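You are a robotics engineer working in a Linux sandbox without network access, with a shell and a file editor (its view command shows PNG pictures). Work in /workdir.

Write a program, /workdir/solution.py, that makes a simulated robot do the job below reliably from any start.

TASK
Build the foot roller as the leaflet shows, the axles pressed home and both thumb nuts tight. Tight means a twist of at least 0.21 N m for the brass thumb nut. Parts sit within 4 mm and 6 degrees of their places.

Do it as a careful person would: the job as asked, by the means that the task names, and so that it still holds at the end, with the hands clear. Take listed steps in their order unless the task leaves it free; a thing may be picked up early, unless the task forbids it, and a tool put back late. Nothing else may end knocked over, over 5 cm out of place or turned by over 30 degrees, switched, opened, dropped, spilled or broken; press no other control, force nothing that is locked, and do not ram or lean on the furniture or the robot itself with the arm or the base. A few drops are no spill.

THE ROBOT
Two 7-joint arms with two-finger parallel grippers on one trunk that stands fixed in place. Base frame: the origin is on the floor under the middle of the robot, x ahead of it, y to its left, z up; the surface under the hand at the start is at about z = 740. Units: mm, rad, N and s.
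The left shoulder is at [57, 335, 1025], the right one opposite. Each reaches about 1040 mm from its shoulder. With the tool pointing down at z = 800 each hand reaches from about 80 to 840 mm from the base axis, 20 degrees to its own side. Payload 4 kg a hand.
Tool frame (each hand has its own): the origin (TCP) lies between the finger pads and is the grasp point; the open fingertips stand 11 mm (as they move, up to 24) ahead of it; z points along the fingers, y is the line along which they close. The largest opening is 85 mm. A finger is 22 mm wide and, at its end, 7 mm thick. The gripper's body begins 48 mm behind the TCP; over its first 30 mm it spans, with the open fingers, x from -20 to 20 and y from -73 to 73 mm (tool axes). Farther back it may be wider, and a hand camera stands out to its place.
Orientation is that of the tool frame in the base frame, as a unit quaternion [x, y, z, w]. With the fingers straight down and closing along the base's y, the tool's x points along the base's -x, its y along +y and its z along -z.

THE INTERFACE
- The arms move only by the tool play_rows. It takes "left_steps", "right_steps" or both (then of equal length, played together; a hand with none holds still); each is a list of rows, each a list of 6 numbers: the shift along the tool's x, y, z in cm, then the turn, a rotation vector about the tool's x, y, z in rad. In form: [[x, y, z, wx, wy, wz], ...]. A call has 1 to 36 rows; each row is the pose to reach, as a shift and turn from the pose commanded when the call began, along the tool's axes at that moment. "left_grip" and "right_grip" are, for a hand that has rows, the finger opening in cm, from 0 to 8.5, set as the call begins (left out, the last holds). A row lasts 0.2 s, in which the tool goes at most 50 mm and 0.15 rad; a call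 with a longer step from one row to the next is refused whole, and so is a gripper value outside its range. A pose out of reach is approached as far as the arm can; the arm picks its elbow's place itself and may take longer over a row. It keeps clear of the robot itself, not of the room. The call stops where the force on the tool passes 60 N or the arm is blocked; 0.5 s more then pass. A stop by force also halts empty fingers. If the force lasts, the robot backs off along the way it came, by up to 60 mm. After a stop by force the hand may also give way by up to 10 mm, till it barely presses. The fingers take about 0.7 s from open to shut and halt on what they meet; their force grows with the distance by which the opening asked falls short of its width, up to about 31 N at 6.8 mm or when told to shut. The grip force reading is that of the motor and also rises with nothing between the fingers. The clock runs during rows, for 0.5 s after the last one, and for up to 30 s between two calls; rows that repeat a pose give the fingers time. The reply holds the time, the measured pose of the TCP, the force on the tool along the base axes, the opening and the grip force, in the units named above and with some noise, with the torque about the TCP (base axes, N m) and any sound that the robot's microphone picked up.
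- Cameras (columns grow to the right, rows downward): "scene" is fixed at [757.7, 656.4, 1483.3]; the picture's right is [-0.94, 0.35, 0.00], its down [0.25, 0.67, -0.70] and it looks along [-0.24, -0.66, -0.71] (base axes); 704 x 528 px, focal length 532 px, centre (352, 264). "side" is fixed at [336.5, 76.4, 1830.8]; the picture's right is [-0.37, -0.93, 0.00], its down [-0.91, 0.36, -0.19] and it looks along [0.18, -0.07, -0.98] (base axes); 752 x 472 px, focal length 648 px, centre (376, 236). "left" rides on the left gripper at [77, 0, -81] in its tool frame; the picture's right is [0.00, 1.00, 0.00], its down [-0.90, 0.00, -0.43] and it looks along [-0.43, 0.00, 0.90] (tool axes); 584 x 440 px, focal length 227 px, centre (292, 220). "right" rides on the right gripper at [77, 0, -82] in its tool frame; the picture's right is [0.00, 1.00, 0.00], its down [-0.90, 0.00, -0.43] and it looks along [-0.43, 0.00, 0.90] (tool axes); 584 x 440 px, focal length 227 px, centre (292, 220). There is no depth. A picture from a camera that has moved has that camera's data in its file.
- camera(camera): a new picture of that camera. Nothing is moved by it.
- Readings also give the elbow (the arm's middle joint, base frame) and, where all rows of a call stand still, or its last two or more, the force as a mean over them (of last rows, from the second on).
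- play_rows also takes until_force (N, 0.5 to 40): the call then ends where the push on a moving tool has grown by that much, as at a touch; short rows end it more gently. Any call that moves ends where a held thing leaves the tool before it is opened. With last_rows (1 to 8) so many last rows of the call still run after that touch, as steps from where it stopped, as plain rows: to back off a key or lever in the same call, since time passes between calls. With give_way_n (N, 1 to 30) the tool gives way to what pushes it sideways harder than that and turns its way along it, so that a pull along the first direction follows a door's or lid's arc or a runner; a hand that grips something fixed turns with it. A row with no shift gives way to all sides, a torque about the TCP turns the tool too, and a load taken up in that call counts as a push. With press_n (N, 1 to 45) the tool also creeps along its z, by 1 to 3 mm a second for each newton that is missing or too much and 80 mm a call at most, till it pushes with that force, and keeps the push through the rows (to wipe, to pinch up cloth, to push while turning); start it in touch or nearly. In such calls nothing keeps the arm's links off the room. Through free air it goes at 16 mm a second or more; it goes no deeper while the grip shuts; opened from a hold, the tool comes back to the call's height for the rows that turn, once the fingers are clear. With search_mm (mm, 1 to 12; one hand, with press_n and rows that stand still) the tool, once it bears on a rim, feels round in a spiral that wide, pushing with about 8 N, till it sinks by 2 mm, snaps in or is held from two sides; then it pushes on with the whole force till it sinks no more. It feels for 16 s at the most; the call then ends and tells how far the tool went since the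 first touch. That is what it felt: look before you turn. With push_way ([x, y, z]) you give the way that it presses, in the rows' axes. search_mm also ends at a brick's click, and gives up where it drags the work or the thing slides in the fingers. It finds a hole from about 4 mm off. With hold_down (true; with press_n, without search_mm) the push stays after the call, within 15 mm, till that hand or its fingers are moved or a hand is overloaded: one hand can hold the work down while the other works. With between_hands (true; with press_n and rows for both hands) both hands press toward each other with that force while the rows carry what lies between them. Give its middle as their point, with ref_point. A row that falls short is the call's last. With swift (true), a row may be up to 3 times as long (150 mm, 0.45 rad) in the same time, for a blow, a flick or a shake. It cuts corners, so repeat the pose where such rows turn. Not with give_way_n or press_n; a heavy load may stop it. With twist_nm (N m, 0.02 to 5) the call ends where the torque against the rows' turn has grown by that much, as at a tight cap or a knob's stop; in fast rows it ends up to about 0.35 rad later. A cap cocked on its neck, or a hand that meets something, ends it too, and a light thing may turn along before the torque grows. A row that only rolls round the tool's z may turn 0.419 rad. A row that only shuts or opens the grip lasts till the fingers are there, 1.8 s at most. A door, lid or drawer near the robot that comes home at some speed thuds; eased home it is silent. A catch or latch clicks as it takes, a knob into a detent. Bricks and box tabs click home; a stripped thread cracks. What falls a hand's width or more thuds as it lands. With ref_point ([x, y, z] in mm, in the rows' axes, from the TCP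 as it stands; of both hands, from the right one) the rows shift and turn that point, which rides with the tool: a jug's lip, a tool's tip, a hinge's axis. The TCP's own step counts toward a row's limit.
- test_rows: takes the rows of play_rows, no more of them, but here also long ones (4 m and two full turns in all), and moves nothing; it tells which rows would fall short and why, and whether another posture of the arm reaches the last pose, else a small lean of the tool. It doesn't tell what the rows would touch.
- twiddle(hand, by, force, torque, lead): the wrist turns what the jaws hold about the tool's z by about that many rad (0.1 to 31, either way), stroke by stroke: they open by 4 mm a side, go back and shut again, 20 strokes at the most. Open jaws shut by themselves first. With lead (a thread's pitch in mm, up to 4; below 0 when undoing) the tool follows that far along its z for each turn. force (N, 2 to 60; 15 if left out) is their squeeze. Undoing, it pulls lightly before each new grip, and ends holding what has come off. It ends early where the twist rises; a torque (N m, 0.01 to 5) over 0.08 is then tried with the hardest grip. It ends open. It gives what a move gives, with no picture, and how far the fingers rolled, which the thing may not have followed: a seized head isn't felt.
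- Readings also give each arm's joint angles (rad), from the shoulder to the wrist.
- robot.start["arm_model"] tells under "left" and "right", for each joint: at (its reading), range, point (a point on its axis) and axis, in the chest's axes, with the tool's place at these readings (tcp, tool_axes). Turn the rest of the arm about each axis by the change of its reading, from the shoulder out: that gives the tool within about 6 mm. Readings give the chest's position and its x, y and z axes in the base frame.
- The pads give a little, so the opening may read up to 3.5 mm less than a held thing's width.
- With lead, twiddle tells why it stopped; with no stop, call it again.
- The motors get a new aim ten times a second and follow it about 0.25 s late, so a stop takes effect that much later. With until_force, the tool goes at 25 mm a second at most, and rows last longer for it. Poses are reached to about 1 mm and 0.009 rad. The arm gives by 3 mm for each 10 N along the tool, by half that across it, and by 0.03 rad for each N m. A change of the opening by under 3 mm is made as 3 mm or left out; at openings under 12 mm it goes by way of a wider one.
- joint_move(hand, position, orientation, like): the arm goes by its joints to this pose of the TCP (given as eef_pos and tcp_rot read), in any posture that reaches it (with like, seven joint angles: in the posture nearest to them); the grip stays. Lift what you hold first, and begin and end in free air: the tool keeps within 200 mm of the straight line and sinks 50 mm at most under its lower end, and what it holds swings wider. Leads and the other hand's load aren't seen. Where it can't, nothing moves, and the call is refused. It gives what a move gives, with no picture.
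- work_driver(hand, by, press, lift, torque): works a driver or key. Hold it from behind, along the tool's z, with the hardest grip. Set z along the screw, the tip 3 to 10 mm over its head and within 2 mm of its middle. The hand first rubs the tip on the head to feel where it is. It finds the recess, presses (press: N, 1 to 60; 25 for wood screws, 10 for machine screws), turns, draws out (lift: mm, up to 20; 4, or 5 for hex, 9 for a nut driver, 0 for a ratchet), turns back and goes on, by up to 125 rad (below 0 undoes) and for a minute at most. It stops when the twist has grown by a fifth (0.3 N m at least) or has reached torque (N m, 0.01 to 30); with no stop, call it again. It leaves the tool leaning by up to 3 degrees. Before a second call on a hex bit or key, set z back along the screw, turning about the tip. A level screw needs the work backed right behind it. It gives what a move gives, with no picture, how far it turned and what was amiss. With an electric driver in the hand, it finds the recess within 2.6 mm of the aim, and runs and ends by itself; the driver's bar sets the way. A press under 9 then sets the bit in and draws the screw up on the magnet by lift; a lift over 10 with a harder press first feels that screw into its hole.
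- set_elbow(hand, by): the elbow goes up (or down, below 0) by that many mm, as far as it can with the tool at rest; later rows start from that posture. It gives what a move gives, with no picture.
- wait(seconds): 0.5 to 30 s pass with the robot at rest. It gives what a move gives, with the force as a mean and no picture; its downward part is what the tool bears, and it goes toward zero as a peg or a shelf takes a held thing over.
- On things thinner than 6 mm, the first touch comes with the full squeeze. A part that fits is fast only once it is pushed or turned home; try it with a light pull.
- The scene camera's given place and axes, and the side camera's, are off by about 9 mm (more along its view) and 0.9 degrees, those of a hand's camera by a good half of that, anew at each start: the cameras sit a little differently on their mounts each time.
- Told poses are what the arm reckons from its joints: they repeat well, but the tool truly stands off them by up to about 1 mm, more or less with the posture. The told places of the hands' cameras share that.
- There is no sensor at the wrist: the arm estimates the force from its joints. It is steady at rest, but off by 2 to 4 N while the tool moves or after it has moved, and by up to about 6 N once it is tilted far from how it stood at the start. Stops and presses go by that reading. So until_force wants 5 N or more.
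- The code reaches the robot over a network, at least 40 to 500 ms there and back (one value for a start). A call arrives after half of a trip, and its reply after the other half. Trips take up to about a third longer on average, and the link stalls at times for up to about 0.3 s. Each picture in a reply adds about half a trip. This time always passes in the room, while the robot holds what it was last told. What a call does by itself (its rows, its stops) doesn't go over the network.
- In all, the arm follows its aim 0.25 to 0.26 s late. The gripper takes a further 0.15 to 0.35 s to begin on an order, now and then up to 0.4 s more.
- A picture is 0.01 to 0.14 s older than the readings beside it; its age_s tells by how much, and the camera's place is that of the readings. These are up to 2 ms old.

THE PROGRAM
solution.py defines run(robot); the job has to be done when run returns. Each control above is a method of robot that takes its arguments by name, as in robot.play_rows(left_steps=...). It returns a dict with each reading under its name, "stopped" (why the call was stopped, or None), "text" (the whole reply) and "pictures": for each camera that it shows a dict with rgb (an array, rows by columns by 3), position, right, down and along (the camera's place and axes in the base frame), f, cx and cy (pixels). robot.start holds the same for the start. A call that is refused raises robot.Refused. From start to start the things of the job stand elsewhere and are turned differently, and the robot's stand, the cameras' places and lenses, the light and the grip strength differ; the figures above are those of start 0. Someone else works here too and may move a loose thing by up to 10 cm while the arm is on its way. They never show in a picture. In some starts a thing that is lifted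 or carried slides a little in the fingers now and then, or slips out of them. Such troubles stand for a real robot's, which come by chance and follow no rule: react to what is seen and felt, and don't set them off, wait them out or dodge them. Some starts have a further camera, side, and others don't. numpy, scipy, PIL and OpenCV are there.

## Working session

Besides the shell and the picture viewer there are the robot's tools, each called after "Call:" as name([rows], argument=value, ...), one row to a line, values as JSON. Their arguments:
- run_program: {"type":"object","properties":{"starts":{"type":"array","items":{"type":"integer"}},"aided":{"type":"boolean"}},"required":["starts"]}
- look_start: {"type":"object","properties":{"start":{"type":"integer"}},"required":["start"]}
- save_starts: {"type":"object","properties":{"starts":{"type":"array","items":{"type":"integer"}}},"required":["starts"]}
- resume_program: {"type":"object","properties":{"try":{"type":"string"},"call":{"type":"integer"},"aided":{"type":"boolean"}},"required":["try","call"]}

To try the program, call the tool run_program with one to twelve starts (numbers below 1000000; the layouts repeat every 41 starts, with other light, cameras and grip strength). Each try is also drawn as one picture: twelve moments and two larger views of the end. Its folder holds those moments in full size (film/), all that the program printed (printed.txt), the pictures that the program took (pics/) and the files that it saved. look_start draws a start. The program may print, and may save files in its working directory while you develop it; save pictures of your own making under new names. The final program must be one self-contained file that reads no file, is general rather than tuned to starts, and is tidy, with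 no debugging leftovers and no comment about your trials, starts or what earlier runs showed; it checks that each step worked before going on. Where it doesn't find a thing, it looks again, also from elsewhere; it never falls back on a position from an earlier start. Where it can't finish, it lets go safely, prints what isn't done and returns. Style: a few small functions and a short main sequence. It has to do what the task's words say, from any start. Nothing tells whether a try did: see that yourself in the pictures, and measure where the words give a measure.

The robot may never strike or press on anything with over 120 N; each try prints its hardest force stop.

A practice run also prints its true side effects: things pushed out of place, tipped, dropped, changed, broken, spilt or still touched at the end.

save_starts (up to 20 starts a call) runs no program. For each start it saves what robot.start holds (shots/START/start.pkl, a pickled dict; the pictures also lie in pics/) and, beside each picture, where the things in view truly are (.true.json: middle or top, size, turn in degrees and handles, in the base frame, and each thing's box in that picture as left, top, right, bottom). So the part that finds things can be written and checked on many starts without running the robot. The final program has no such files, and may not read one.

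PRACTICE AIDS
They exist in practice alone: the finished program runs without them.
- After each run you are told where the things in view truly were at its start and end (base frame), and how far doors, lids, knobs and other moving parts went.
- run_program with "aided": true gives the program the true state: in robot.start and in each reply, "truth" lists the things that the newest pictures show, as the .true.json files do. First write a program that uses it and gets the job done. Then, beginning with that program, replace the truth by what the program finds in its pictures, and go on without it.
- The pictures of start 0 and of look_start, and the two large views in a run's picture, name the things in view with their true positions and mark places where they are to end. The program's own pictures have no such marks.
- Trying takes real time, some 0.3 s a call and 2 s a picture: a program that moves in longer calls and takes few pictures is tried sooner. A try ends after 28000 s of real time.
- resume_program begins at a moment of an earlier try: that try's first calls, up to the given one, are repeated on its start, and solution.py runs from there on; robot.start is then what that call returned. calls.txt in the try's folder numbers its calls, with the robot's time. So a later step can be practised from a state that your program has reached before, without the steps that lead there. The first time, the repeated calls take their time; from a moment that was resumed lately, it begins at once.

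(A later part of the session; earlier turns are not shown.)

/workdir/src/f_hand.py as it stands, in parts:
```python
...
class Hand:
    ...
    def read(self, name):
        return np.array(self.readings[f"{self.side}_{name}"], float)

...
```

Call:
run_program(starts=[0,1,2,6,9,11,16,22,28,34,36,15], aided=true)

```text
start 0: the program ran to its end; ended at 815 s after 423 calls; force stops 0; side effects: rol side is still touched; picture: runs/012_start0/film.png
truly, at the start (base frame, mm): foot roller frame middle [487.0, 1.0, 817.0], turned -107.0 degrees; wooden side bar middle [363.0, -111.0, 748.0], turned 81.0 degrees; pale ribbed roller middle [609.0, 52.0, 767.0], turned -127.0 degrees; pale ribbed roller middle [502.0, 328.0, 767.0], turned 54.0 degrees; pale ribbed roller middle [673.0, 326.0, 767.0], turned 53.0 degrees; pale ribbed roller middle [609.0, 229.0, 767.0], turned -156.0 degrees; dark knobbed roller middle [466.0, 186.0, 767.0], turned 87.0 degrees; dark knobbed roller middle [513.0, 254.0, 767.0], turned -154.0 degrees; dark knobbed roller middle [701.0, 84.0, 767.0], turned -153.0 degrees; dark knobbed roller middle [603.0, 145.0, 767.0], turned 145.0 degrees; red fluted roller middle [569.0, -152.0, 758.0], turned -162.0 degrees; red fluted roller middle [348.0, -344.0, 758.0], turned -153.0 degrees; red fluted roller middle [411.0, -243.0, 758.0], turned -20.0 degrees; steel axle middle [591.0, -322.0, 812.0], turned 172.0 degrees; steel axle middle [585.0, -372.0, 812.0], turned 172.0 degrees; steel axle middle [578.0, -421.0, 812.0], turned 172.0 degrees
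truly, at the end (base frame, mm): foot roller frame middle [489.0, 1.0, 817.0], turned -107.0 degrees; wooden side bar middle [268.0, 335.0, 1067.0], turned 0.0 degrees; pale ribbed roller middle [460.0, -89.0, 785.0], turned -131.0 degrees; pale ribbed roller middle [517.0, 90.0, 839.0], turned -3.0 degrees; pale ribbed roller middle [461.0, -88.0, 839.0], turned -8.0 degrees; pale ribbed roller middle [517.0, 91.0, 785.0], turned 145.0 degrees; dark knobbed roller middle [474.0, -44.0, 785.0], turned 7.0 degrees; dark knobbed roller middle [503.0, 46.0, 839.0], turned 122.0 degrees; dark knobbed roller middle [474.0, -43.0, 839.0], turned 139.0 degrees; dark knobbed roller middle [503.0, 45.0, 785.0], turned 73.0 degrees; red fluted roller middle [488.0, 0.0, 776.0], turned 134.0 degrees; red fluted roller middle [489.0, 0.0, 812.0], turned -80.0 degrees; red fluted roller middle [488.0, 2.0, 847.0], turned 16.0 degrees; steel axle middle [503.0, 46.0, 813.0], turned -150.0 degrees; steel axle middle [489.0, 1.0, 813.0], turned -146.0 degrees; steel axle middle [475.0, -44.0, 813.0], turned -143.0 degrees
Trouble: the frame is not where it was.
Trouble: the frame is not where it was.
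Trouble: the frame is not where it was.
Trouble: the frame is not where it was.
Trouble: the frame is not where it was.
Trouble: the frame is not where it was.
Trouble: the frame is not where it was.
Stopped: the frame is not where it was.

start 1: the program ran to its end; ended at 416 s after 207 calls; force stops 0; side effects: rol axle2 is still touched; picture: runs/012_start1/film.png
truly, at the start (base frame, mm): foot roller frame middle [749.0, 177.0, 817.0], turned 149.0 degrees; wooden side bar middle [413.0, 155.0, 748.0], turned -76.0 degrees; pale ribbed roller middle [419.0, 432.0, 767.0], turned -159.0 degrees; pale ribbed roller middle [654.0, 471.0, 767.0], turned 91.0 degrees; pale ribbed roller middle [598.0, 315.0, 767.0], turned -28.0 degrees; pale ribbed roller middle [403.0, 584.0, 767.0], turned -70.0 degrees; dark knobbed roller middle [533.0, 178.0, 767.0], turned -178.0 degrees; dark knobbed roller middle [489.0, 254.0, 767.0], turned -38.0 degrees; dark knobbed roller middle [663.0, 391.0, 767.0], turned -122.0 degrees; dark knobbed roller middle [560.0, 462.0, 767.0], turned -176.0 degrees; red fluted roller middle [561.0, -35.0, 758.0], turned 135.0 degrees; red fluted roller middle [541.0, 100.0, 758.0], turned 75.0 degrees; red fluted roller middle [554.0, -123.0, 758.0], turned -176.0 degrees; steel axle middle [702.0, -12.0, 812.0], turned -167.0 degrees; steel axle middle [713.0, -61.0, 812.0], turned -167.0 degrees; steel axle middle [725.0, -109.0, 812.0], turned -167.0 degrees
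truly, at the end (base frame, mm): foot roller frame middle [714.0, 190.0, 817.0], turned 149.0 degrees; wooden side bar middle [413.0, 155.0, 748.0], turned -76.0 degrees; pale ribbed roller middle [419.0, 432.0, 767.0], turned -159.0 degrees; pale ribbed roller middle [654.0, 471.0, 767.0], turned 91.0 degrees; pale ribbed roller middle [598.0, 315.0, 767.0], turned -28.0 degrees; pale ribbed roller middle [403.0, 584.0, 767.0], turned -70.0 degrees; dark knobbed roller middle [533.0, 178.0, 767.0], turned -178.0 degrees; dark knobbed roller middle [489.0, 254.0, 767.0], turned -38.0 degrees; dark knobbed roller middle [663.0, 391.0, 767.0], turned -122.0 degrees; dark knobbed roller middle [560.0, 462.0, 767.0], turned -176.0 degrees; red fluted roller middle [561.0, -35.0, 758.0], turned 135.0 degrees; red fluted roller middle [541.0, 100.0, 758.0], turned 75.0 degrees; red fluted roller middle [554.0, -123.0, 758.0], turned -176.0 degrees; steel axle middle [714.0, 190.0, 813.0], turned -151.0 degrees; steel axle middle [243.0, 335.0, 1023.0], turned -132.0 degrees; steel axle middle [725.0, -109.0, 812.0], turned -167.0 degrees
Trouble: the frame is not where it was.
Trouble: the left hand does not get to [ 725.  205. 1023.].
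Trouble: the left hand does not get to [ 725.  205. 1023.].
Trouble: the left hand does not get to [ 725.  205. 1023.].
Trouble: the left hand does not get to [ 725.  205. 1023.].
Trouble: the left hand does not get to [ 725.  206. 1023.].
Trouble: the left hand does not get to [ 725.  205. 1023.].
Stopped: the left hand does not get to [ 725.  205. 1023.].

start 2: the program ran to its end; ended at 572 s after 329 calls; force stops 0; side effects: rol knobbed1 on the floor; picture: runs/012_start2/film.png
truly, at the start (base frame, mm): foot roller frame middle [692.0, -220.0, 817.0], turned -166.0 degrees; wooden side bar middle [434.0, 28.0, 748.0], turned -100.0 degrees; pale ribbed roller middle [524.0, 151.0, 767.0], turned -40.0 degrees; pale ribbed roller middle [607.0, -18.0, 767.0], turned 97.0 degrees; pale ribbed roller middle [609.0, 247.0, 767.0], turned -144.0 degrees; pale ribbed roller middle [529.0, 81.0, 767.0], turned -95.0 degrees; dark knobbed roller middle [501.0, 368.0, 767.0], turned 160.0 degrees; dark knobbed roller middle [517.0, -60.0, 767.0], turned -35.0 degrees; dark knobbed roller middle [547.0, 271.0, 767.0], turned 84.0 degrees; dark knobbed roller middle [641.0, 181.0, 767.0], turned 107.0 degrees; red fluted roller middle [602.0, -539.0, 758.0], turned -137.0 degrees; red fluted roller middle [461.0, -467.0, 758.0], turned -172.0 degrees; red fluted roller middle [409.0, -330.0, 758.0], turned -2.0 degrees; steel axle middle [650.0, -313.0, 812.0], turned 176.0 degrees; steel axle middle [646.0, -363.0, 812.0], turned 176.0 degrees; steel axle middle [642.0, -412.0, 812.0], turned 176.0 degrees
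truly, at the end (base frame, mm): foot roller frame middle [695.0, -222.0, 817.0], turned -165.0 degrees; wooden side bar middle [434.0, 28.0, 748.0], turned -100.0 degrees; pale ribbed roller middle [785.0, -198.0, 785.0], turned -62.0 degrees; pale ribbed roller middle [604.0, -245.0, 785.0], turned 81.0 degrees; pale ribbed roller middle [786.0, -199.0, 839.0], turned -150.0 degrees; pale ribbed roller middle [603.0, -246.0, 839.0], turned -132.0 degrees; dark knobbed roller middle [180.0, 261.0, 17.0], turned 113.0 degrees; dark knobbed roller middle [649.0, -234.0, 785.0], turned -66.0 degrees; dark knobbed roller middle [740.0, -211.0, 785.0], turned 47.0 degrees; dark knobbed roller middle [649.0, -234.0, 839.0], turned 82.0 degrees; red fluted roller middle [602.0, -539.0, 758.0], turned -137.0 degrees; red fluted roller middle [461.0, -467.0, 758.0], turned -172.0 degrees; red fluted roller middle [409.0, -330.0, 758.0], turned -2.0 degrees; steel axle middle [740.0, -210.0, 813.0], turned -177.0 degrees; steel axle middle [695.0, -222.0, 813.0], turned -172.0 degrees; steel axle middle [649.0, -234.0, 813.0], turned -166.0 degrees
SHIFT pale 3.7576588456111644
SHIFT dark inf
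Trouble: the frame is not where it was.
Trouble: the dark is not where it was.
Trouble: the dark slipped out of the right hand.
Trouble: no such part is in sight.
Trouble: no such part is in sight.
Trouble: no such part is in sight.
Trouble: no such part is in sight.
Stopped: no such part is in sight.

start 6: the program ran to its end; ended at 366 s after 185 calls; force stops 0; side effects: none; picture: runs/012_start6/film.png
truly, at the start (base frame, mm): foot roller frame middle [505.0, 201.0, 817.0], turned -78.0 degrees; wooden side bar middle [348.0, 163.0, 748.0], turned -83.0 degrees; pale ribbed roller middle [385.0, 359.0, 767.0], turned 103.0 degrees; pale ribbed roller middle [424.0, 227.0, 767.0], turned -86.0 degrees; pale ribbed roller middle [441.0, 568.0, 767.0], turned 136.0 degrees; pale ribbed roller middle [281.0, 357.0, 767.0], turned 120.0 degrees; dark knobbed roller middle [530.0, 427.0, 767.0], turned -78.0 degrees; dark knobbed roller middle [619.0, 218.0, 767.0], turned -157.0 degrees; dark knobbed roller middle [275.0, 589.0, 767.0], turned 22.0 degrees; dark knobbed roller middle [289.0, 425.0, 767.0], turned 69.0 degrees; red fluted roller middle [593.0, -160.0, 758.0], turned 149.0 degrees; red fluted roller middle [457.0, -88.0, 758.0], turned 115.0 degrees; red fluted roller middle [591.0, -271.0, 758.0], turned -43.0 degrees; steel axle middle [645.0, -18.0, 812.0], turned -168.0 degrees; steel axle middle [655.0, -66.0, 812.0], turned -168.0 degrees; steel axle middle [666.0, -115.0, 812.0], turned -168.0 degrees
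truly, at the end (base frame, mm): foot roller frame middle [505.0, 203.0, 817.0], turned -78.0 degrees; wooden side bar middle [348.0, 163.0, 748.0], turned -83.0 degrees; pale ribbed roller middle [385.0, 359.0, 767.0], turned 103.0 degrees; pale ribbed roller middle [424.0, 227.0, 767.0], turned -86.0 degrees; pale ribbed roller middle [441.0, 568.0, 767.0], turned 136.0 degrees; pale ribbed roller middle [281.0, 357.0, 767.0], turned 120.0 degrees; dark knobbed roller middle [530.0, 427.0, 767.0], turned -78.0 degrees; dark knobbed roller middle [619.0, 218.0, 767.0], turned -157.0 degrees; dark knobbed roller middle [275.0, 589.0, 767.0], turned 22.0 degrees; dark knobbed roller middle [289.0, 425.0, 767.0], turned 69.0 degrees; red fluted roller middle [593.0, -160.0, 758.0], turned 149.0 degrees; red fluted roller middle [457.0, -88.0, 758.0], turned 115.0 degrees; red fluted roller middle [591.0, -271.0, 758.0], turned -43.0 degrees; steel axle middle [505.0, 203.0, 813.0], turned -153.0 degrees; steel axle middle [659.0, -66.0, 813.0], turned 162.0 degrees; steel axle middle [515.0, 157.0, 813.0], turned -113.0 degrees
Trouble: the axle slipped out of the left hand.
Trouble: no such part is in sight.
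Trouble: no such part is in sight.
Trouble: no such part is in sight.
Trouble: no such part is in sight.
Trouble: no such part is in sight.
Trouble: no such part is in sight.
Stopped: no such part is in sight.

start 9: the program ran to its end; ended at 702 s after 420 calls; force stops 0; side effects: rol side is still touched; picture: runs/012_start9/film.png
truly, at the start (base frame, mm): foot roller frame middle [531.0, -311.0, 817.0], turned -100.0 degrees; wooden side bar middle [427.0, -49.0, 748.0], turned -92.0 degrees; pale ribbed roller middle [528.0, 356.0, 767.0], turned 165.0 degrees; pale ribbed roller middle [660.0, 175.0, 767.0], turned 109.0 degrees; pale ribbed roller middle [546.0, 7.0, 767.0], turned -130.0 degrees; pale ribbed roller middle [534.0, 85.0, 767.0], turned 171.0 degrees; dark knobbed roller middle [686.0, 254.0, 767.0], turned -119.0 degrees; dark knobbed roller middle [393.0, 189.0, 767.0], turned 48.0 degrees; dark knobbed roller middle [589.0, 138.0, 767.0], turned 111.0 degrees; dark knobbed roller middle [513.0, 176.0, 767.0], turned -146.0 degrees; red fluted roller middle [647.0, -305.0, 758.0], turned -59.0 degrees; red fluted roller middle [315.0, -475.0, 758.0], turned 119.0 degrees; red fluted roller middle [348.0, -229.0, 758.0], turned -71.0 degrees; steel axle middle [592.0, -363.0, 812.0], turned 175.0 degrees; steel axle middle [587.0, -413.0, 812.0], turned 175.0 degrees; steel axle middle [582.0, -463.0, 812.0], turned 175.0 degrees
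truly, at the end (base frame, mm): foot roller frame middle [532.0, -311.0, 817.0], turned -100.0 degrees; wooden side bar middle [268.0, -335.0, 1066.0], turned 180.0 degrees; pale ribbed roller middle [515.0, -404.0, 839.0], turned 145.0 degrees; pale ribbed roller middle [515.0, -404.0, 785.0], turned 113.0 degrees; pale ribbed roller middle [550.0, -218.0, 785.0], turned -123.0 degrees; pale ribbed roller middle [549.0, -218.0, 839.0], turned 174.0 degrees; dark knobbed roller middle [524.0, -357.0, 839.0], turned -90.0 degrees; dark knobbed roller middle [541.0, -266.0, 785.0], turned 63.0 degrees; dark knobbed roller middle [523.0, -358.0, 785.0], turned -17.0 degrees; dark knobbed roller middle [540.0, -265.0, 839.0], turned -125.0 degrees; red fluted roller middle [533.0, -311.0, 776.0], turned 9.0 degrees; red fluted roller middle [532.0, -310.0, 847.0], turned -153.0 degrees; red fluted roller middle [533.0, -311.0, 812.0], turned -13.0 degrees; steel axle middle [524.0, -357.0, 813.0], turned -140.0 degrees; steel axle middle [541.0, -265.0, 813.0], turned -138.0 degrees; steel axle middle [532.0, -311.0, 813.0], turned -168.0 degrees
SHIFT dark inf
Trouble: the frame is not where it was.
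Trouble: the frame is not where it was.
Trouble: the frame is not where it was.
Trouble: the frame is not where it was.
Trouble: the frame is not where it was.
Trouble: the frame is not where it was.
Trouble: the frame is not where it was.
Stopped: the frame is not where it was.

start 11: the program ran to its end; ended at 725 s after 429 calls; force stops 0; side effects: none; picture: runs/012_start11/film.png
truly, at the start (base frame, mm): foot roller frame middle [442.0, -62.0, 817.0], turned -141.0 degrees; wooden side bar middle [334.0, -378.0, 748.0], turned -90.0 degrees; pale ribbed roller middle [387.0, 88.0, 767.0], turned -64.0 degrees; pale ribbed roller middle [484.0, 430.0, 767.0], turned -130.0 degrees; pale ribbed roller middle [467.0, 161.0, 767.0], turned 69.0 degrees; pale ribbed roller middle [387.0, 318.0, 767.0], turned -106.0 degrees; dark knobbed roller middle [481.0, 253.0, 767.0], turned -9.0 degrees; dark knobbed roller middle [349.0, 218.0, 767.0], turned -65.0 degrees; dark knobbed roller middle [540.0, 279.0, 767.0], turned 138.0 degrees; dark knobbed roller middle [372.0, 402.0, 767.0], turned 59.0 degrees; red fluted roller middle [605.0, -143.0, 758.0], turned 139.0 degrees; red fluted roller middle [499.0, -255.0, 758.0], turned 173.0 degrees; red fluted roller middle [412.0, -377.0, 758.0], turned 100.0 degrees; steel axle middle [547.0, -288.0, 812.0], turned -179.0 degrees; steel axle middle [547.0, -338.0, 812.0], turned -179.0 degrees; steel axle middle [548.0, -388.0, 812.0], turned -179.0 degrees
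truly, at the end (base frame, mm): foot roller frame middle [444.0, -62.0, 817.0], turned -141.0 degrees; wooden side bar middle [334.0, -378.0, 748.0], turned -90.0 degrees; pale ribbed roller middle [371.0, -121.0, 839.0], turned -80.0 degrees; pale ribbed roller middle [516.0, -3.0, 785.0], turned -135.0 degrees; pale ribbed roller middle [371.0, -122.0, 785.0], turned 55.0 degrees; pale ribbed roller middle [518.0, -2.0, 839.0], turned -114.0 degrees; dark knobbed roller middle [407.0, -92.0, 839.0], turned -30.0 degrees; dark knobbed roller middle [480.0, -32.0, 839.0], turned -19.0 degrees; dark knobbed roller middle [407.0, -91.0, 785.0], turned 67.0 degrees; dark knobbed roller middle [481.0, -32.0, 785.0], turned 75.0 degrees; red fluted roller middle [444.0, -62.0, 776.0], turned 44.0 degrees; red fluted roller middle [530.0, -239.0, 757.0], turned 117.0 degrees; red fluted roller middle [445.0, -61.0, 812.0], turned 142.0 degrees; steel axle middle [481.0, -32.0, 813.0], turned -150.0 degrees; steel axle middle [444.0, -62.0, 813.0], turned -143.0 degrees; steel axle middle [408.0, -91.0, 813.0], turned -136.0 degrees
Trouble: the pale is not where it was.
SHIFT pale 3.492849839314574
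Trouble: the dark slipped out of the left hand.
Trouble: the red slipped out of the right hand.
Trouble: the red is not where it was.
Trouble: the red is not where it was.
Trouble: the red is not where it was.
Trouble: the red is not where it was.
Trouble: the red is not where it was.
Trouble: the red is not where it was.
Stopped: the red is not where it was.

start 16: the program ran to its end; ended at 352 s after 189 calls; force stops 0; side effects: none; picture: runs/012_start16/film.png
truly, at the start (base frame, mm): foot roller frame middle [514.0, 283.0, 817.0], turned -100.0 degrees; wooden side bar middle [483.0, -42.0, 748.0], turned -88.0 degrees; pale ribbed roller middle [751.0, 190.0, 767.0], turned 23.0 degrees; pale ribbed roller middle [409.0, 291.0, 767.0], turned 177.0 degrees; pale ribbed roller middle [454.0, 453.0, 767.0], turned 34.0 degrees; pale ribbed roller middle [659.0, 519.0, 767.0], turned -24.0 degrees; dark knobbed roller middle [692.0, 443.0, 767.0], turned -116.0 degrees; dark knobbed roller middle [465.0, 563.0, 767.0], turned 55.0 degrees; dark knobbed roller middle [677.0, 293.0, 767.0], turned -115.0 degrees; dark knobbed roller middle [635.0, 169.0, 767.0], turned -19.0 degrees; red fluted roller middle [640.0, 101.0, 758.0], turned -58.0 degrees; red fluted roller middle [598.0, -17.0, 758.0], turned -103.0 degrees; red fluted roller middle [532.0, -258.0, 758.0], turned -78.0 degrees; steel axle middle [711.0, -97.0, 812.0], turned -174.0 degrees; steel axle middle [716.0, -146.0, 812.0], turned -174.0 degrees; steel axle middle [721.0, -196.0, 812.0], turned -174.0 degrees
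truly, at the end (base frame, mm): foot roller frame middle [514.0, 282.0, 817.0], turned -100.0 degrees; wooden side bar middle [483.0, -42.0, 748.0], turned -88.0 degrees; pale ribbed roller middle [751.0, 190.0, 767.0], turned 23.0 degrees; pale ribbed roller middle [409.0, 291.0, 767.0], turned 177.0 degrees; pale ribbed roller middle [454.0, 453.0, 767.0], turned 34.0 degrees; pale ribbed roller middle [659.0, 519.0, 767.0], turned -24.0 degrees; dark knobbed roller middle [692.0, 443.0, 767.0], turned -116.0 degrees; dark knobbed roller middle [465.0, 563.0, 767.0], turned 55.0 degrees; dark knobbed roller middle [677.0, 293.0, 767.0], turned -115.0 degrees; dark knobbed roller middle [635.0, 169.0, 767.0], turned -19.0 degrees; red fluted roller middle [640.0, 101.0, 758.0], turned -58.0 degrees; red fluted roller middle [598.0, -17.0, 758.0], turned -103.0 degrees; red fluted roller middle [532.0, -258.0, 758.0], turned -78.0 degrees; steel axle middle [582.0, 98.0, 745.0], turned -136.0 degrees; steel axle middle [514.0, 282.0, 813.0], turned -108.0 degrees; steel axle middle [505.0, 235.0, 813.0], turned -110.0 degrees
Trouble: the axle slipped out of the left hand.
Trouble: no such part is in sight.
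Trouble: no such part is in sight.
Trouble: no such part is in sight.
Trouble: no such part is in sight.
Trouble: no such part is in sight.
Trouble: no such part is in sight.
Stopped: no such part is in sight.

start 22: the program ran to its end; ended at 464 s after 268 calls; force stops 0; side effects: none; picture: runs/012_start22/film.png
truly, at the start (base frame, mm): foot roller frame middle [527.0, -196.0, 817.0], turned 168.0 degrees; wooden side bar middle [518.0, 23.0, 748.0], turned -82.0 degrees; pale ribbed roller middle [501.0, 419.0, 767.0], turned -176.0 degrees; pale ribbed roller middle [653.0, 104.0, 767.0], turned -66.0 degrees; pale ribbed roller middle [524.0, 325.0, 767.0], turned 131.0 degrees; pale ribbed roller middle [669.0, 464.0, 767.0], turned 177.0 degrees; dark knobbed roller middle [621.0, 207.0, 767.0], turned -53.0 degrees; dark knobbed roller middle [453.0, 253.0, 767.0], turned -22.0 degrees; dark knobbed roller middle [518.0, 507.0, 767.0], turned -62.0 degrees; dark knobbed roller middle [743.0, 127.0, 767.0], turned 77.0 degrees; red fluted roller middle [540.0, -328.0, 758.0], turned -177.0 degrees; red fluted roller middle [812.0, -36.0, 758.0], turned -174.0 degrees; red fluted roller middle [757.0, -349.0, 758.0], turned -109.0 degrees; steel axle middle [680.0, -214.0, 812.0], turned 178.0 degrees; steel axle middle [679.0, -264.0, 812.0], turned 178.0 degrees; steel axle middle [677.0, -314.0, 812.0], turned 178.0 degrees
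truly, at the end (base frame, mm): foot roller frame middle [528.0, -197.0, 817.0], turned 168.0 degrees; wooden side bar middle [518.0, 23.0, 748.0], turned -82.0 degrees; pale ribbed roller middle [435.0, -178.0, 785.0], turned 133.0 degrees; pale ribbed roller middle [776.0, 232.0, 757.0], turned -41.0 degrees; pale ribbed roller middle [620.0, -216.0, 785.0], turned 169.0 degrees; pale ribbed roller middle [436.0, -178.0, 839.0], turned 114.0 degrees; dark knobbed roller middle [621.0, 207.0, 767.0], turned -53.0 degrees; dark knobbed roller middle [453.0, 253.0, 767.0], turned -22.0 degrees; dark knobbed roller middle [518.0, 507.0, 767.0], turned -62.0 degrees; dark knobbed roller middle [743.0, 127.0, 767.0], turned 77.0 degrees; red fluted roller middle [540.0, -328.0, 758.0], turned -177.0 degrees; red fluted roller middle [812.0, -36.0, 758.0], turned -174.0 degrees; red fluted roller middle [757.0, -349.0, 758.0], turned -109.0 degrees; steel axle middle [482.0, -187.0, 813.0], turned -173.0 degrees; steel axle middle [528.0, -197.0, 813.0], turned -172.0 degrees; steel axle middle [574.0, -206.0, 813.0], turned -174.0 degrees
Trouble: the pale slipped out of the left hand.
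Trouble: no such part is in sight.
Trouble: no such part is in sight.
Trouble: the pale is not where it was.
Trouble: no such part is in sight.
Trouble: the pale is not where it was.
Trouble: the pale is not where it was.
Stopped: the pale is not where it was.

start 28: the program ran to its end; ended at 427 s after 261 calls; force stops 0; side effects: rol ribbed4 is still touched; picture: runs/012_start28/film.png
truly, at the start (base frame, mm): foot roller frame middle [631.0, -240.0, 817.0], turned 4.0 degrees; wooden side bar middle [350.0, -130.0, 748.0], turned -74.0 degrees; pale ribbed roller middle [554.0, 0.0, 767.0], turned 175.0 degrees; pale ribbed roller middle [562.0, 303.0, 767.0], turned -175.0 degrees; pale ribbed roller middle [697.0, 360.0, 767.0], turned -3.0 degrees; pale ribbed roller middle [533.0, 413.0, 767.0], turned -139.0 degrees; dark knobbed roller middle [545.0, -133.0, 767.0], turned 164.0 degrees; dark knobbed roller middle [454.0, 375.0, 767.0], turned 108.0 degrees; dark knobbed roller middle [453.0, 87.0, 767.0], turned -150.0 degrees; dark knobbed roller middle [395.0, 254.0, 767.0], turned 63.0 degrees; red fluted roller middle [572.0, -78.0, 758.0], turned 158.0 degrees; red fluted roller middle [464.0, -171.0, 758.0], turned -104.0 degrees; red fluted roller middle [440.0, -365.0, 758.0], turned 157.0 degrees; steel axle middle [556.0, -313.0, 812.0], turned 172.0 degrees; steel axle middle [549.0, -362.0, 812.0], turned 172.0 degrees; steel axle middle [542.0, -412.0, 812.0], turned 172.0 degrees
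truly, at the end (base frame, mm): foot roller frame middle [632.0, -240.0, 817.0], turned 4.0 degrees; wooden side bar middle [350.0, -130.0, 748.0], turned -74.0 degrees; pale ribbed roller middle [538.0, -246.0, 785.0], turned 159.0 degrees; pale ribbed roller middle [470.0, 268.0, 767.0], turned -174.0 degrees; pale ribbed roller middle [539.0, -246.0, 839.0], turned -36.0 degrees; pale ribbed roller middle [254.0, -334.0, 1052.0], turned 158.0 degrees; dark knobbed roller middle [545.0, -133.0, 767.0], turned 164.0 degrees; dark knobbed roller middle [454.0, 375.0, 767.0], turned 108.0 degrees; dark knobbed roller middle [453.0, 87.0, 767.0], turned -150.0 degrees; dark knobbed roller middle [395.0, 254.0, 767.0], turned 63.0 degrees; red fluted roller middle [572.0, -78.0, 758.0], turned 158.0 degrees; red fluted roller middle [464.0, -171.0, 758.0], turned -104.0 degrees; red fluted roller middle [440.0, -365.0, 758.0], turned 157.0 degrees; steel axle middle [679.0, -236.0, 813.0], turned -152.0 degrees; steel axle middle [632.0, -240.0, 813.0], turned -177.0 degrees; steel axle middle [585.0, -243.0, 813.0], turned -169.0 degrees
Trouble: the pale is not where it was.
Trouble: the frame is not where it was.
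Trouble: the right hand does not get to [ 758. -229.  955.].
Trouble: the right hand does not get to [ 757. -229.  955.].
Trouble: the right hand does not get to [ 758. -230.  955.].
Trouble: the right hand does not get to [ 758. -229.  955.].
Trouble: the right hand does not get to [ 757. -229.  955.].
Stopped: the right hand does not get to [ 757. -229.  955.].

start 34: the program ran to its end; ended at 572 s after 335 calls; force stops 0; side effects: rol side is still touched; picture: runs/012_start34/film.png
truly, at the start (base frame, mm): foot roller frame middle [377.0, -76.0, 817.0], turned -92.0 degrees; wooden side bar middle [285.0, -79.0, 748.0], turned 93.0 degrees; pale ribbed roller middle [467.0, 313.0, 767.0], turned 117.0 degrees; pale ribbed roller middle [444.0, 96.0, 767.0], turned -78.0 degrees; pale ribbed roller middle [465.0, 17.0, 767.0], turned -153.0 degrees; pale ribbed roller middle [340.0, 259.0, 767.0], turned -112.0 degrees; dark knobbed roller middle [246.0, 231.0, 767.0], turned 175.0 degrees; dark knobbed roller middle [389.0, 193.0, 767.0], turned 167.0 degrees; dark knobbed roller middle [530.0, -29.0, 767.0], turned 40.0 degrees; dark knobbed roller middle [504.0, -148.0, 767.0], turned 75.0 degrees; red fluted roller middle [343.0, -450.0, 758.0], turned 100.0 degrees; red fluted roller middle [321.0, -319.0, 758.0], turned 33.0 degrees; red fluted roller middle [479.0, -268.0, 758.0], turned -123.0 degrees; steel axle middle [521.0, -315.0, 812.0], turned -179.0 degrees; steel axle middle [521.0, -365.0, 812.0], turned -179.0 degrees; steel axle middle [522.0, -415.0, 812.0], turned -179.0 degrees
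truly, at the end (base frame, mm): foot roller frame middle [362.0, -86.0, 817.0], turned -89.0 degrees; wooden side bar middle [178.0, -111.0, 748.0], turned 62.0 degrees; pale ribbed roller middle [363.0, -181.0, 839.0], turned 63.0 degrees; pale ribbed roller middle [361.0, 8.0, 785.0], turned -77.0 degrees; pale ribbed roller middle [361.0, 8.0, 839.0], turned -143.0 degrees; pale ribbed roller middle [363.0, -180.0, 785.0], turned -161.0 degrees; dark knobbed roller middle [363.0, -132.0, 839.0], turned 149.0 degrees; dark knobbed roller middle [362.0, -133.0, 785.0], turned 121.0 degrees; dark knobbed roller middle [362.0, -39.0, 785.0], turned 2.0 degrees; dark knobbed roller middle [362.0, -39.0, 839.0], turned 44.0 degrees; red fluted roller middle [363.0, -86.0, 812.0], turned -154.0 degrees; red fluted roller middle [363.0, -86.0, 776.0], turned 127.0 degrees; red fluted roller middle [362.0, -86.0, 847.0], turned -76.0 degrees; steel axle middle [361.0, -39.0, 813.0], turned -122.0 degrees; steel axle middle [362.0, -133.0, 813.0], turned -123.0 degrees; steel axle middle [362.0, -86.0, 813.0], turned -127.0 degrees
SHIFT red 5.946427498927397
Trouble: the frame is not where it was.
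Trouble: the frame is not where it was.
Stopped: the bar slipped out of the right hand.

start 36: the program ran to its end; ended at 331 s after 182 calls; force stops 0; side effects: none; picture: runs/012_start36/film.png
truly, at the start (base frame, mm): foot roller frame middle [721.0, 2.0, 817.0], turned -174.0 degrees; wooden side bar middle [443.0, -10.0, 748.0], turned -109.0 degrees; pale ribbed roller middle [399.0, 228.0, 767.0], turned 92.0 degrees; pale ribbed roller middle [400.0, 423.0, 767.0], turned 30.0 degrees; pale ribbed roller middle [646.0, 107.0, 767.0], turned -77.0 degrees; pale ribbed roller middle [551.0, 267.0, 767.0], turned -78.0 degrees; dark knobbed roller middle [634.0, 219.0, 767.0], turned 21.0 degrees; dark knobbed roller middle [410.0, 310.0, 767.0], turned -158.0 degrees; dark knobbed roller middle [603.0, 326.0, 767.0], turned 90.0 degrees; dark knobbed roller middle [557.0, 178.0, 767.0], turned 70.0 degrees; red fluted roller middle [421.0, -354.0, 758.0], turned -110.0 degrees; red fluted roller middle [376.0, -259.0, 758.0], turned 161.0 degrees; red fluted roller middle [638.0, -411.0, 758.0], turned -114.0 degrees; steel axle middle [629.0, -204.0, 812.0], turned -179.0 degrees; steel axle middle [630.0, -254.0, 812.0], turned -179.0 degrees; steel axle middle [631.0, -304.0, 812.0], turned -179.0 degrees
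truly, at the end (base frame, mm): foot roller frame middle [722.0, 3.0, 817.0], turned -174.0 degrees; wooden side bar middle [443.0, -10.0, 748.0], turned -109.0 degrees; pale ribbed roller middle [399.0, 228.0, 767.0], turned 92.0 degrees; pale ribbed roller middle [400.0, 423.0, 767.0], turned 30.0 degrees; pale ribbed roller middle [641.0, 107.0, 767.0], turned -80.0 degrees; pale ribbed roller middle [551.0, 267.0, 767.0], turned -78.0 degrees; dark knobbed roller middle [634.0, 219.0, 767.0], turned 21.0 degrees; dark knobbed roller middle [410.0, 310.0, 767.0], turned -158.0 degrees; dark knobbed roller middle [603.0, 326.0, 767.0], turned 90.0 degrees; dark knobbed roller middle [557.0, 178.0, 767.0], turned 70.0 degrees; red fluted roller middle [421.0, -354.0, 758.0], turned -110.0 degrees; red fluted roller middle [376.0, -259.0, 758.0], turned 161.0 degrees; red fluted roller middle [638.0, -411.0, 758.0], turned -114.0 degrees; steel axle middle [512.0, -248.0, 745.0], turned 11.0 degrees; steel axle middle [663.0, 93.0, 754.0], turned -75.0 degrees; steel axle middle [722.0, 3.0, 813.0], turned -156.0 degrees
Trouble: the axle slipped out of the right hand.
Trouble: the axle slipped out of the right hand.
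Trouble: no such part is in sight.
Trouble: no such part is in sight.
Trouble: no such part is in sight.
Trouble: no such part is in sight.
Trouble: no such part is in sight.
Stopped: no such part is in sight.

start 15: the program ran to its end; ended at 577 s after 330 calls; force stops 0; side effects: none; picture: runs/012_start15/film.png
truly, at the start (base frame, mm): foot roller frame middle [438.0, 2.0, 817.0], turned 90.0 degrees; wooden side bar middle [346.0, 67.0, 748.0], turned -92.0 degrees; pale ribbed roller middle [564.0, 410.0, 767.0], turned 89.0 degrees; pale ribbed roller middle [439.0, 193.0, 767.0], turned 140.0 degrees; pale ribbed roller middle [388.0, 332.0, 767.0], turned 156.0 degrees; pale ribbed roller middle [452.0, 275.0, 767.0], turned 54.0 degrees; dark knobbed roller middle [506.0, 508.0, 767.0], turned 84.0 degrees; dark knobbed roller middle [408.0, 426.0, 767.0], turned 62.0 degrees; dark knobbed roller middle [310.0, 334.0, 767.0], turned 2.0 degrees; dark knobbed roller middle [531.0, 321.0, 767.0], turned -159.0 degrees; red fluted roller middle [526.0, -13.0, 758.0], turned 23.0 degrees; red fluted roller middle [310.0, -328.0, 758.0], turned 59.0 degrees; red fluted roller middle [343.0, -121.0, 758.0], turned 134.0 degrees; steel axle middle [554.0, -189.0, 812.0], turned 176.0 degrees; steel axle middle [550.0, -238.0, 812.0], turned 176.0 degrees; steel axle middle [547.0, -288.0, 812.0], turned 176.0 degrees
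truly, at the end (base frame, mm): foot roller frame middle [440.0, 2.0, 817.0], turned 89.0 degrees; wooden side bar middle [582.0, 588.0, 748.0], turned -92.0 degrees; pale ribbed roller middle [441.0, 96.0, 839.0], turned 31.0 degrees; pale ribbed roller middle [442.0, 97.0, 785.0], turned 132.0 degrees; pale ribbed roller middle [440.0, -92.0, 839.0], turned 106.0 degrees; pale ribbed roller middle [439.0, -92.0, 785.0], turned 6.0 degrees; dark knobbed roller middle [440.0, -45.0, 839.0], turned -11.0 degrees; dark knobbed roller middle [386.0, 484.0, 757.0], turned -162.0 degrees; dark knobbed roller middle [441.0, 49.0, 785.0], turned -86.0 degrees; dark knobbed roller middle [440.0, -45.0, 785.0], turned 116.0 degrees; red fluted roller middle [526.0, -13.0, 758.0], turned 23.0 degrees; red fluted roller middle [310.0, -328.0, 758.0], turned 59.0 degrees; red fluted roller middle [343.0, -121.0, 758.0], turned 134.0 degrees; steel axle middle [441.0, 49.0, 813.0], turned -137.0 degrees; steel axle middle [440.0, -45.0, 813.0], turned -143.0 degrees; steel axle middle [440.0, 2.0, 813.0], turned -149.0 degrees
Trouble: the dark slipped out of the left hand.
Trouble: the dark is not where it was.
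Trouble: the dark is not where it was.
Trouble: the dark is not where it was.
Trouble: the dark is not where it was.
Trouble: the dark is not where it was.
Trouble: the dark is not where it was.
Stopped: the dark is not where it was.
```

```bash
cd /workdir; cat > dev/lg.py <<'E'
import sys,re,glob
def short(l):
    l=re.sub(r", 'stopped in row[^:]*: \"[^\"]*\"","",l); l=re.sub(r"the commanded pose now[^\"']*('s line, as far along as the tool got)?","",l)
    l=l.replace('the force on the tool changed by as much as was asked','FORCE').replace('/fit_parts','').replace('/advance','').replace('glide/','').replace(' {}','').replace('/_run_code','')
    return re.sub(r" T\[[^\]]*\]","",l)[:int(sys.argv[4]) if len(sys.argv)>4 else 230]
L=open(glob.glob(f'/workdir/runs/{sys.argv[1]}')[0]+'/log.txt').read().split('\n')
for l in L[int(sys.argv[2])-1:int(sys.argv[3])]: print(short(l))
E
for s in 2 6 11 16 22 36 15 34; do echo "== $s"; grep -n -E "stopped|heard" runs/012_start$s/log.txt | grep -v -E "snap|as much as was asked" | cut -c1-420; done
```

```text
== 2
258:258 t445.6 r glide/travel/mount {} p[500.4, 354.6, 965.3] h0.993 l0.606 F[-0.3, 1.9, -0.4] T[0.02, 0.02, 0.04] o0.0 g24.5 {'stopped': 'stopped in row 1 (right hand): the held thing left the tool; the commanded pose is now the measured one', 'heard': 'thud, thud', 'stopped in row 1 (right hand)': 'the held thing left the tool; the commanded pose is now the measured one'}
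== 6
63:63 t137.9 l glide/rise/pick {} p[652.9, -64.3, 1025.0] h-0.595 l0.299 F[1.7, -1.9, -2.5] T[0.23, 0.24, 0.07] o0.0 g18.7 {'stopped': 'stopped in row 4 (left hand): the held thing left the tool; the commanded pose is now the measured one', 'stopped in row 4 (left hand)': 'the held thing left the tool; the commanded pose is now the measured one'}
== 11
165:165 t289.6 l press/lower_onto/mount_roller/mount {'press_n': 12, 'push_way': [0.005671304160155392, -0.00630677798782608, 0.9999640297833393], 'search_mm': 5} p[518.1, -0.6, 871.9] h-0.106 l-0.006 F[-0.5, -0.5, 1.8] T[0.11, 0.02, 0.28] o33.6 g37.9 {'stopped': 'stopped in row 8 (left hand): it sank and bears again, or is held from two sides; the commanded pose is now the measured one', 'the left tool went since th
178:178 t308.1 l glide/travel/mount {} p[466.7, 75.9, 961.6] h-1.254 l0.000 F[-1.1, 0.7, 0.1] T[0.06, 0.09, 0.09] o0.0 g29.7 {'stopped': 'stopped in row 9 (left hand): the held thing left the tool; the commanded pose is now the measured one', 'heard': 'thud', 'stopped in row 9 (left hand)': 'the held thing left the tool; the commanded pose is now the measured one'}
287:287 t489.0 r glide/travel/mount {} p[461.9, -126.5, 943.5] h0.468 l0.001 F[0.1, -2.3, -0.9] T[0.41, 0.07, -0.12] o0.0 g30.7 {'stopped': 'stopped in row 4 (right hand): the held thing left the tool; the commanded pose is now the measured one', 'heard': 'thud', 'stopped in row 4 (right hand)': 'the held thing left the tool; the commanded pose is now the measured one'}
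== 16
83:83 t166.5 l glide/travel/mount {} p[631.1, 70.7, 1033.7] h0.164 l0.449 F[0.8, 1.5, 1.1] T[-0.24, -0.01, -0.04] o0.0 g29.6 {'stopped': 'stopped in row 6 (left hand): the held thing left the tool; the commanded pose is now the measured one', 'heard': 'thud', 'stopped in row 6 (left hand)': 'the held thing left the tool; the commanded pose is now the measured one'}
== 22
102:102 t180.3 l glide/rise/pick {} p[653.3, 103.4, 962.3] h-0.370 l-0.002 F[-0.9, -0.8, 0.5] T[0.14, -0.15, 0.07] o0.0 g22.9 {'stopped': 'stopped in row 4 (left hand): the held thing left the tool; the commanded pose is now the measured one', 'heard': 'thud', 'stopped in row 4 (left hand)': 'the held thing left the tool; the commanded pose is now the measured one'}
== 36
68:68 t134.9 r glide/travel/mount {} p[671.5, -3.5, 1032.0] h0.492 l0.300 F[2.4, -1.5, 0.4] T[0.2, 0.31, 0.19] o0.0 g27.8 {'stopped': 'stopped in row 7 (right hand): the held thing left the tool; the commanded pose is now the measured one', 'heard': 'thud', 'stopped in row 7 (right hand)': 'the held thing left the tool; the commanded pose is now the measured one'}
94:94 t180.7 r glide/rise/pick {} p[627.1, -203.5, 1032.2] h0.225 l0.299 F[-0.4, -0.5, 1.6] T[0.04, 0.0, -0.02] o0.0 g27.7 {'stopped': 'stopped in row 4 (right hand): the held thing left the tool; the commanded pose is now the measured one', 'heard': 'thud', 'stopped in row 4 (right hand)': 'the held thing left the tool; the commanded pose is now the measured one'}
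== 15
213:213 t385.5 l glide/travel/mount {} p[419.8, 302.4, 962.7] h-0.295 l0.002 F[-1.3, 0.7, -0.1] T[-0.43, -0.01, -0.12] o0.0 g28.0 {'stopped': 'stopped in row 5 (left hand): the held thing left the tool; the commanded pose is now the measured one', 'heard': 'thud', 'stopped in row 5 (left hand)': 'the held thing left the tool; the commanded pose is now the measured one'}
== 34
334:334 t570.9 r glide/park/travel {} p[255.6, -191.1, 1061.2] h0.506 l0.052 F[-0.7, 0.9, 0.4] T[-0.14, -0.03, 0.06] o20.8 g1.5 {'stopped': 'stopped in row 4 (right hand): the held thing left the tool; the commanded pose is now the measured one', 'stopped in row 4 (right hand)': 'the held thing left the tool; the commanded pose is now the measured one'}
```

```bash
cd /workdir && python3 dev/lg.py 012_start22 93 103; echo; python3 dev/lg.py 012_start15 203 213; echo; python3 dev/lg.py 012_start11 158 178;  echo; python3 dev/lg.py 012_start36 61 68
```

```text
93 t167.2 r park/travel p[267.8, -334.3, 1078.9] h-0.000 l0.004 F[-0.3, -0.1, -2.3] o21.6 g0.1
94 t171.0 l travel/pick {'left_grip': 4.9} p[654.3, 105.6, 936.1] h-0.362 l0.008 F[-1.3, -1.2, -0.7] o49.1 g0.0
95 t172.3 l travel/pick {'left_grip': 4.9} p[652.5, 104.8, 934.8] h-0.372 l-0.005 F[0.2, -0.6, -0.2] o49.1 g0.0
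96 look #28
97 t174.2 l pick/fetch p[652.7, 103.6, 826.4] h-0.372 l0.001 F[-0.4, -0.7, -0.2] o49.1 g0.0
98 look #29
99 t176.7 l feel/pick/fetch {'until_force': 8} p[653.4, 103.7, 795.3] h-0.372 l0.003 F[-0.8, -0.4, 0.1] o49.1 g0.1
100 t178.5 l grip/pick/fetch {'left_grip': 0.0} p[653.6, 103.7, 794.8] h-0.372 l-0.002 F[0.2, -0.8, -0.1] o34.7 g29.8
101 look #30
102 t180.3 l rise/pick p[653.3, 103.4, 962.3] h-0.370 l-0.002 F[-0.9, -0.8, 0.5] o0.0 g22.9 {'stopped': 'stopped in row 4 (left hand): the held thing left the tool; the commanded pose is now the measured one', 'heard': 'thud', 'st
103 t183.0 l travel/overlook {'left_grip': 8.5} p[334.2, 293.4, 1044.0] h-0.153 l0.123 F[-0.5, -0.2, -0.4] o84.8 g0.1

203 t370.4 l rise/mount p[439.7, -46.6, 934.4] h-1.310 l0.000 F[-1.2, 0.3, 0.0] o47.5 g0.0
204 look #60
205 t374.5 l travel/pick {'left_grip': 4.9} p[407.6, 427.5, 935.1] h0.255 l-0.002 F[-0.6, -0.7, -0.6] o47.5 g0.0
206 look #61
207 t376.5 l pick/fetch p[407.3, 426.9, 826.3] h0.257 l-0.004 F[-0.2, 0.5, 0.1] o47.5 g0.0
208 look #62
209 t379.2 l feel/pick/fetch {'until_force': 8} p[408.4, 427.0, 795.7] h0.257 l0.004 F[-2.0, -0.3, 0.6] o47.5 g0.2
210 t381.0 l grip/pick/fetch {'left_grip': 0.0} p[408.6, 427.1, 796.0] h0.257 l0.006 F[-2.0, -0.1, 0.9] o34.9 g38.3
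211 look #63
212 t383.6 l rise/pick p[408.3, 427.4, 961.9] h0.257 l0.006 F[-0.7, -1.0, -0.9] o34.9 g39.0
213 t385.5 l travel/mount p[419.8, 302.4, 962.7] h-0.295 l0.002 F[-1.3, 0.7, -0.1] o0.0 g28.0 {'stopped': 'stopped in row 5 (left hand): the held thing left the tool; the commanded pose is now the measured one', 'heard': 'thud', '

158 t275.8 l travel/mount p[517.7, -1.3, 960.9] h-0.106 l-0.002 F[-1.8, -0.2, -0.4] o33.6 g37.9
159 t276.9 l travel/mount p[518.3, 0.3, 963.4] h-0.106 l-0.000 F[-2.2, -0.3, -0.9] o33.6 g37.8
160 look #48
161 t278.1 l mount p[514.1, -2.1, 962.9] h-0.106 l0.004 F[-1.0, 0.7, -0.9] o33.6 g37.9
162 t279.2 l lower_onto/mount_roller p[514.0, -0.2, 955.3] h-0.106 l-0.002 F[-1.5, 0.1, 0.6] o33.6 g37.6
163 t281.2 l feel/lower_onto/mount_roller {'until_force': 8} p[514.9, -0.9, 947.0] h-0.106 l-0.000 F[-0.5, -0.1, 1.0] o33.6 g38.2
164 t283.2 l feel/lower_onto/mount_roller {'until_force': 8} p[515.1, -0.7, 927.2] h-0.106 l-0.006 F[-0.6, -0.1, 1.6] o33.6 g37.8 {'stopped': "stopped in row 7 (left hand): FORCE; "}
165 t289.6 l press/lower_onto/mount_roller/mount {'press_n': 12, 'push_way': [0.005671304160155392, -0.00630677798782608, 0.9999640297833393], 'search_mm': 5} p[518.1, -0.6, 871.9] h-0.106 l-0.006 F[-0.5, -0.5, 1.8] o33.6 g37.9 {'
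166 t290.7 l feel/lower_onto/mount_roller {'until_force': 8} p[518.2, -0.9, 871.7] h-0.106 l0.004 F[-1.5, -0.4, 4.2] o33.6 g38.0
167 t292.0 l grip/let_go/mount_roller/mount {'left_grip': 4.5600000000000005} p[518.3, -0.9, 869.6] h-0.106 l0.004 F[-0.6, -1.3, 1.2] o45.6 g0.0
168 t293.1 l rise/mount p[518.3, -0.4, 934.9] h-0.106 l0.004 F[-0.3, -1.2, -0.9] o45.6 g0.2
169 look #49
170 t296.4 l travel/pick {'left_grip': 4.9} p[540.2, 279.8, 933.9] h-0.116 l-0.002 F[-0.8, -0.8, 0.7] o49.6 g0.0
171 look #50
172 t298.4 l pick/fetch p[539.1, 278.7, 826.7] h-0.116 l-0.006 F[-0.8, -0.6, 0.6] o49.6 g0.0
173 look #51
174 t301.1 l feel/pick/fetch {'until_force': 8} p[539.4, 279.5, 795.1] h-0.108 l-0.000 F[-0.2, -0.1, 0.9] o49.6 g0.0
175 t303.1 l grip/pick/fetch {'left_grip': 0.0} p[539.6, 279.3, 795.4] h-0.108 l-0.000 F[-0.2, 0.0, 1.1] o33.6 g37.7
176 look #52
177 t304.9 l rise/pick p[539.2, 279.8, 962.6] h-0.108 l0.002 F[-1.0, -0.1, -0.1] o33.6 g38.3
178 t308.1 l travel/mount p[466.7, 75.9, 961.6] h-1.254 l0.000 F[-1.1, 0.7, 0.1] o0.0 g29.7 {'stopped': 'stopped in row 9 (left hand): the held thing left the tool; the commanded pose is now the measured one', 'heard': 'thud', 'st

61 look #19
62 t124.9 r travel/pick {'right_grip': 2.4} p[628.8, -255.0, 934.5] h0.140 l0.298 F[-0.6, -1.7, -0.1] o22.3 g0.0
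63 look #20
64 t129.0 r feel/pick/fetch {'until_force': 8} p[627.7, -253.7, 872.4] h0.142 l0.296 F[0.3, -2.0, 0.9] o22.3 g0.1
65 t130.5 r grip/pick/fetch {'right_grip': 0.0} p[627.7, -253.8, 872.3] h0.142 l0.296 F[0.5, -2.0, 0.8] o10.1 g35.2
66 look #21
67 t132.5 r rise/pick p[627.3, -252.6, 1033.2] h0.144 l0.298 F[-0.8, -2.1, -1.6] o10.1 g34.5
68 t134.9 r travel/mount p[671.5, -3.5, 1032.0] h0.492 l0.300 F[2.4, -1.5, 0.4] o0.0 g27.8 {'stopped': 'stopped in row 7 (right hand): the held thing left the tool; the commanded pose is now the measured one', 'heard': 'thud', 'st
```

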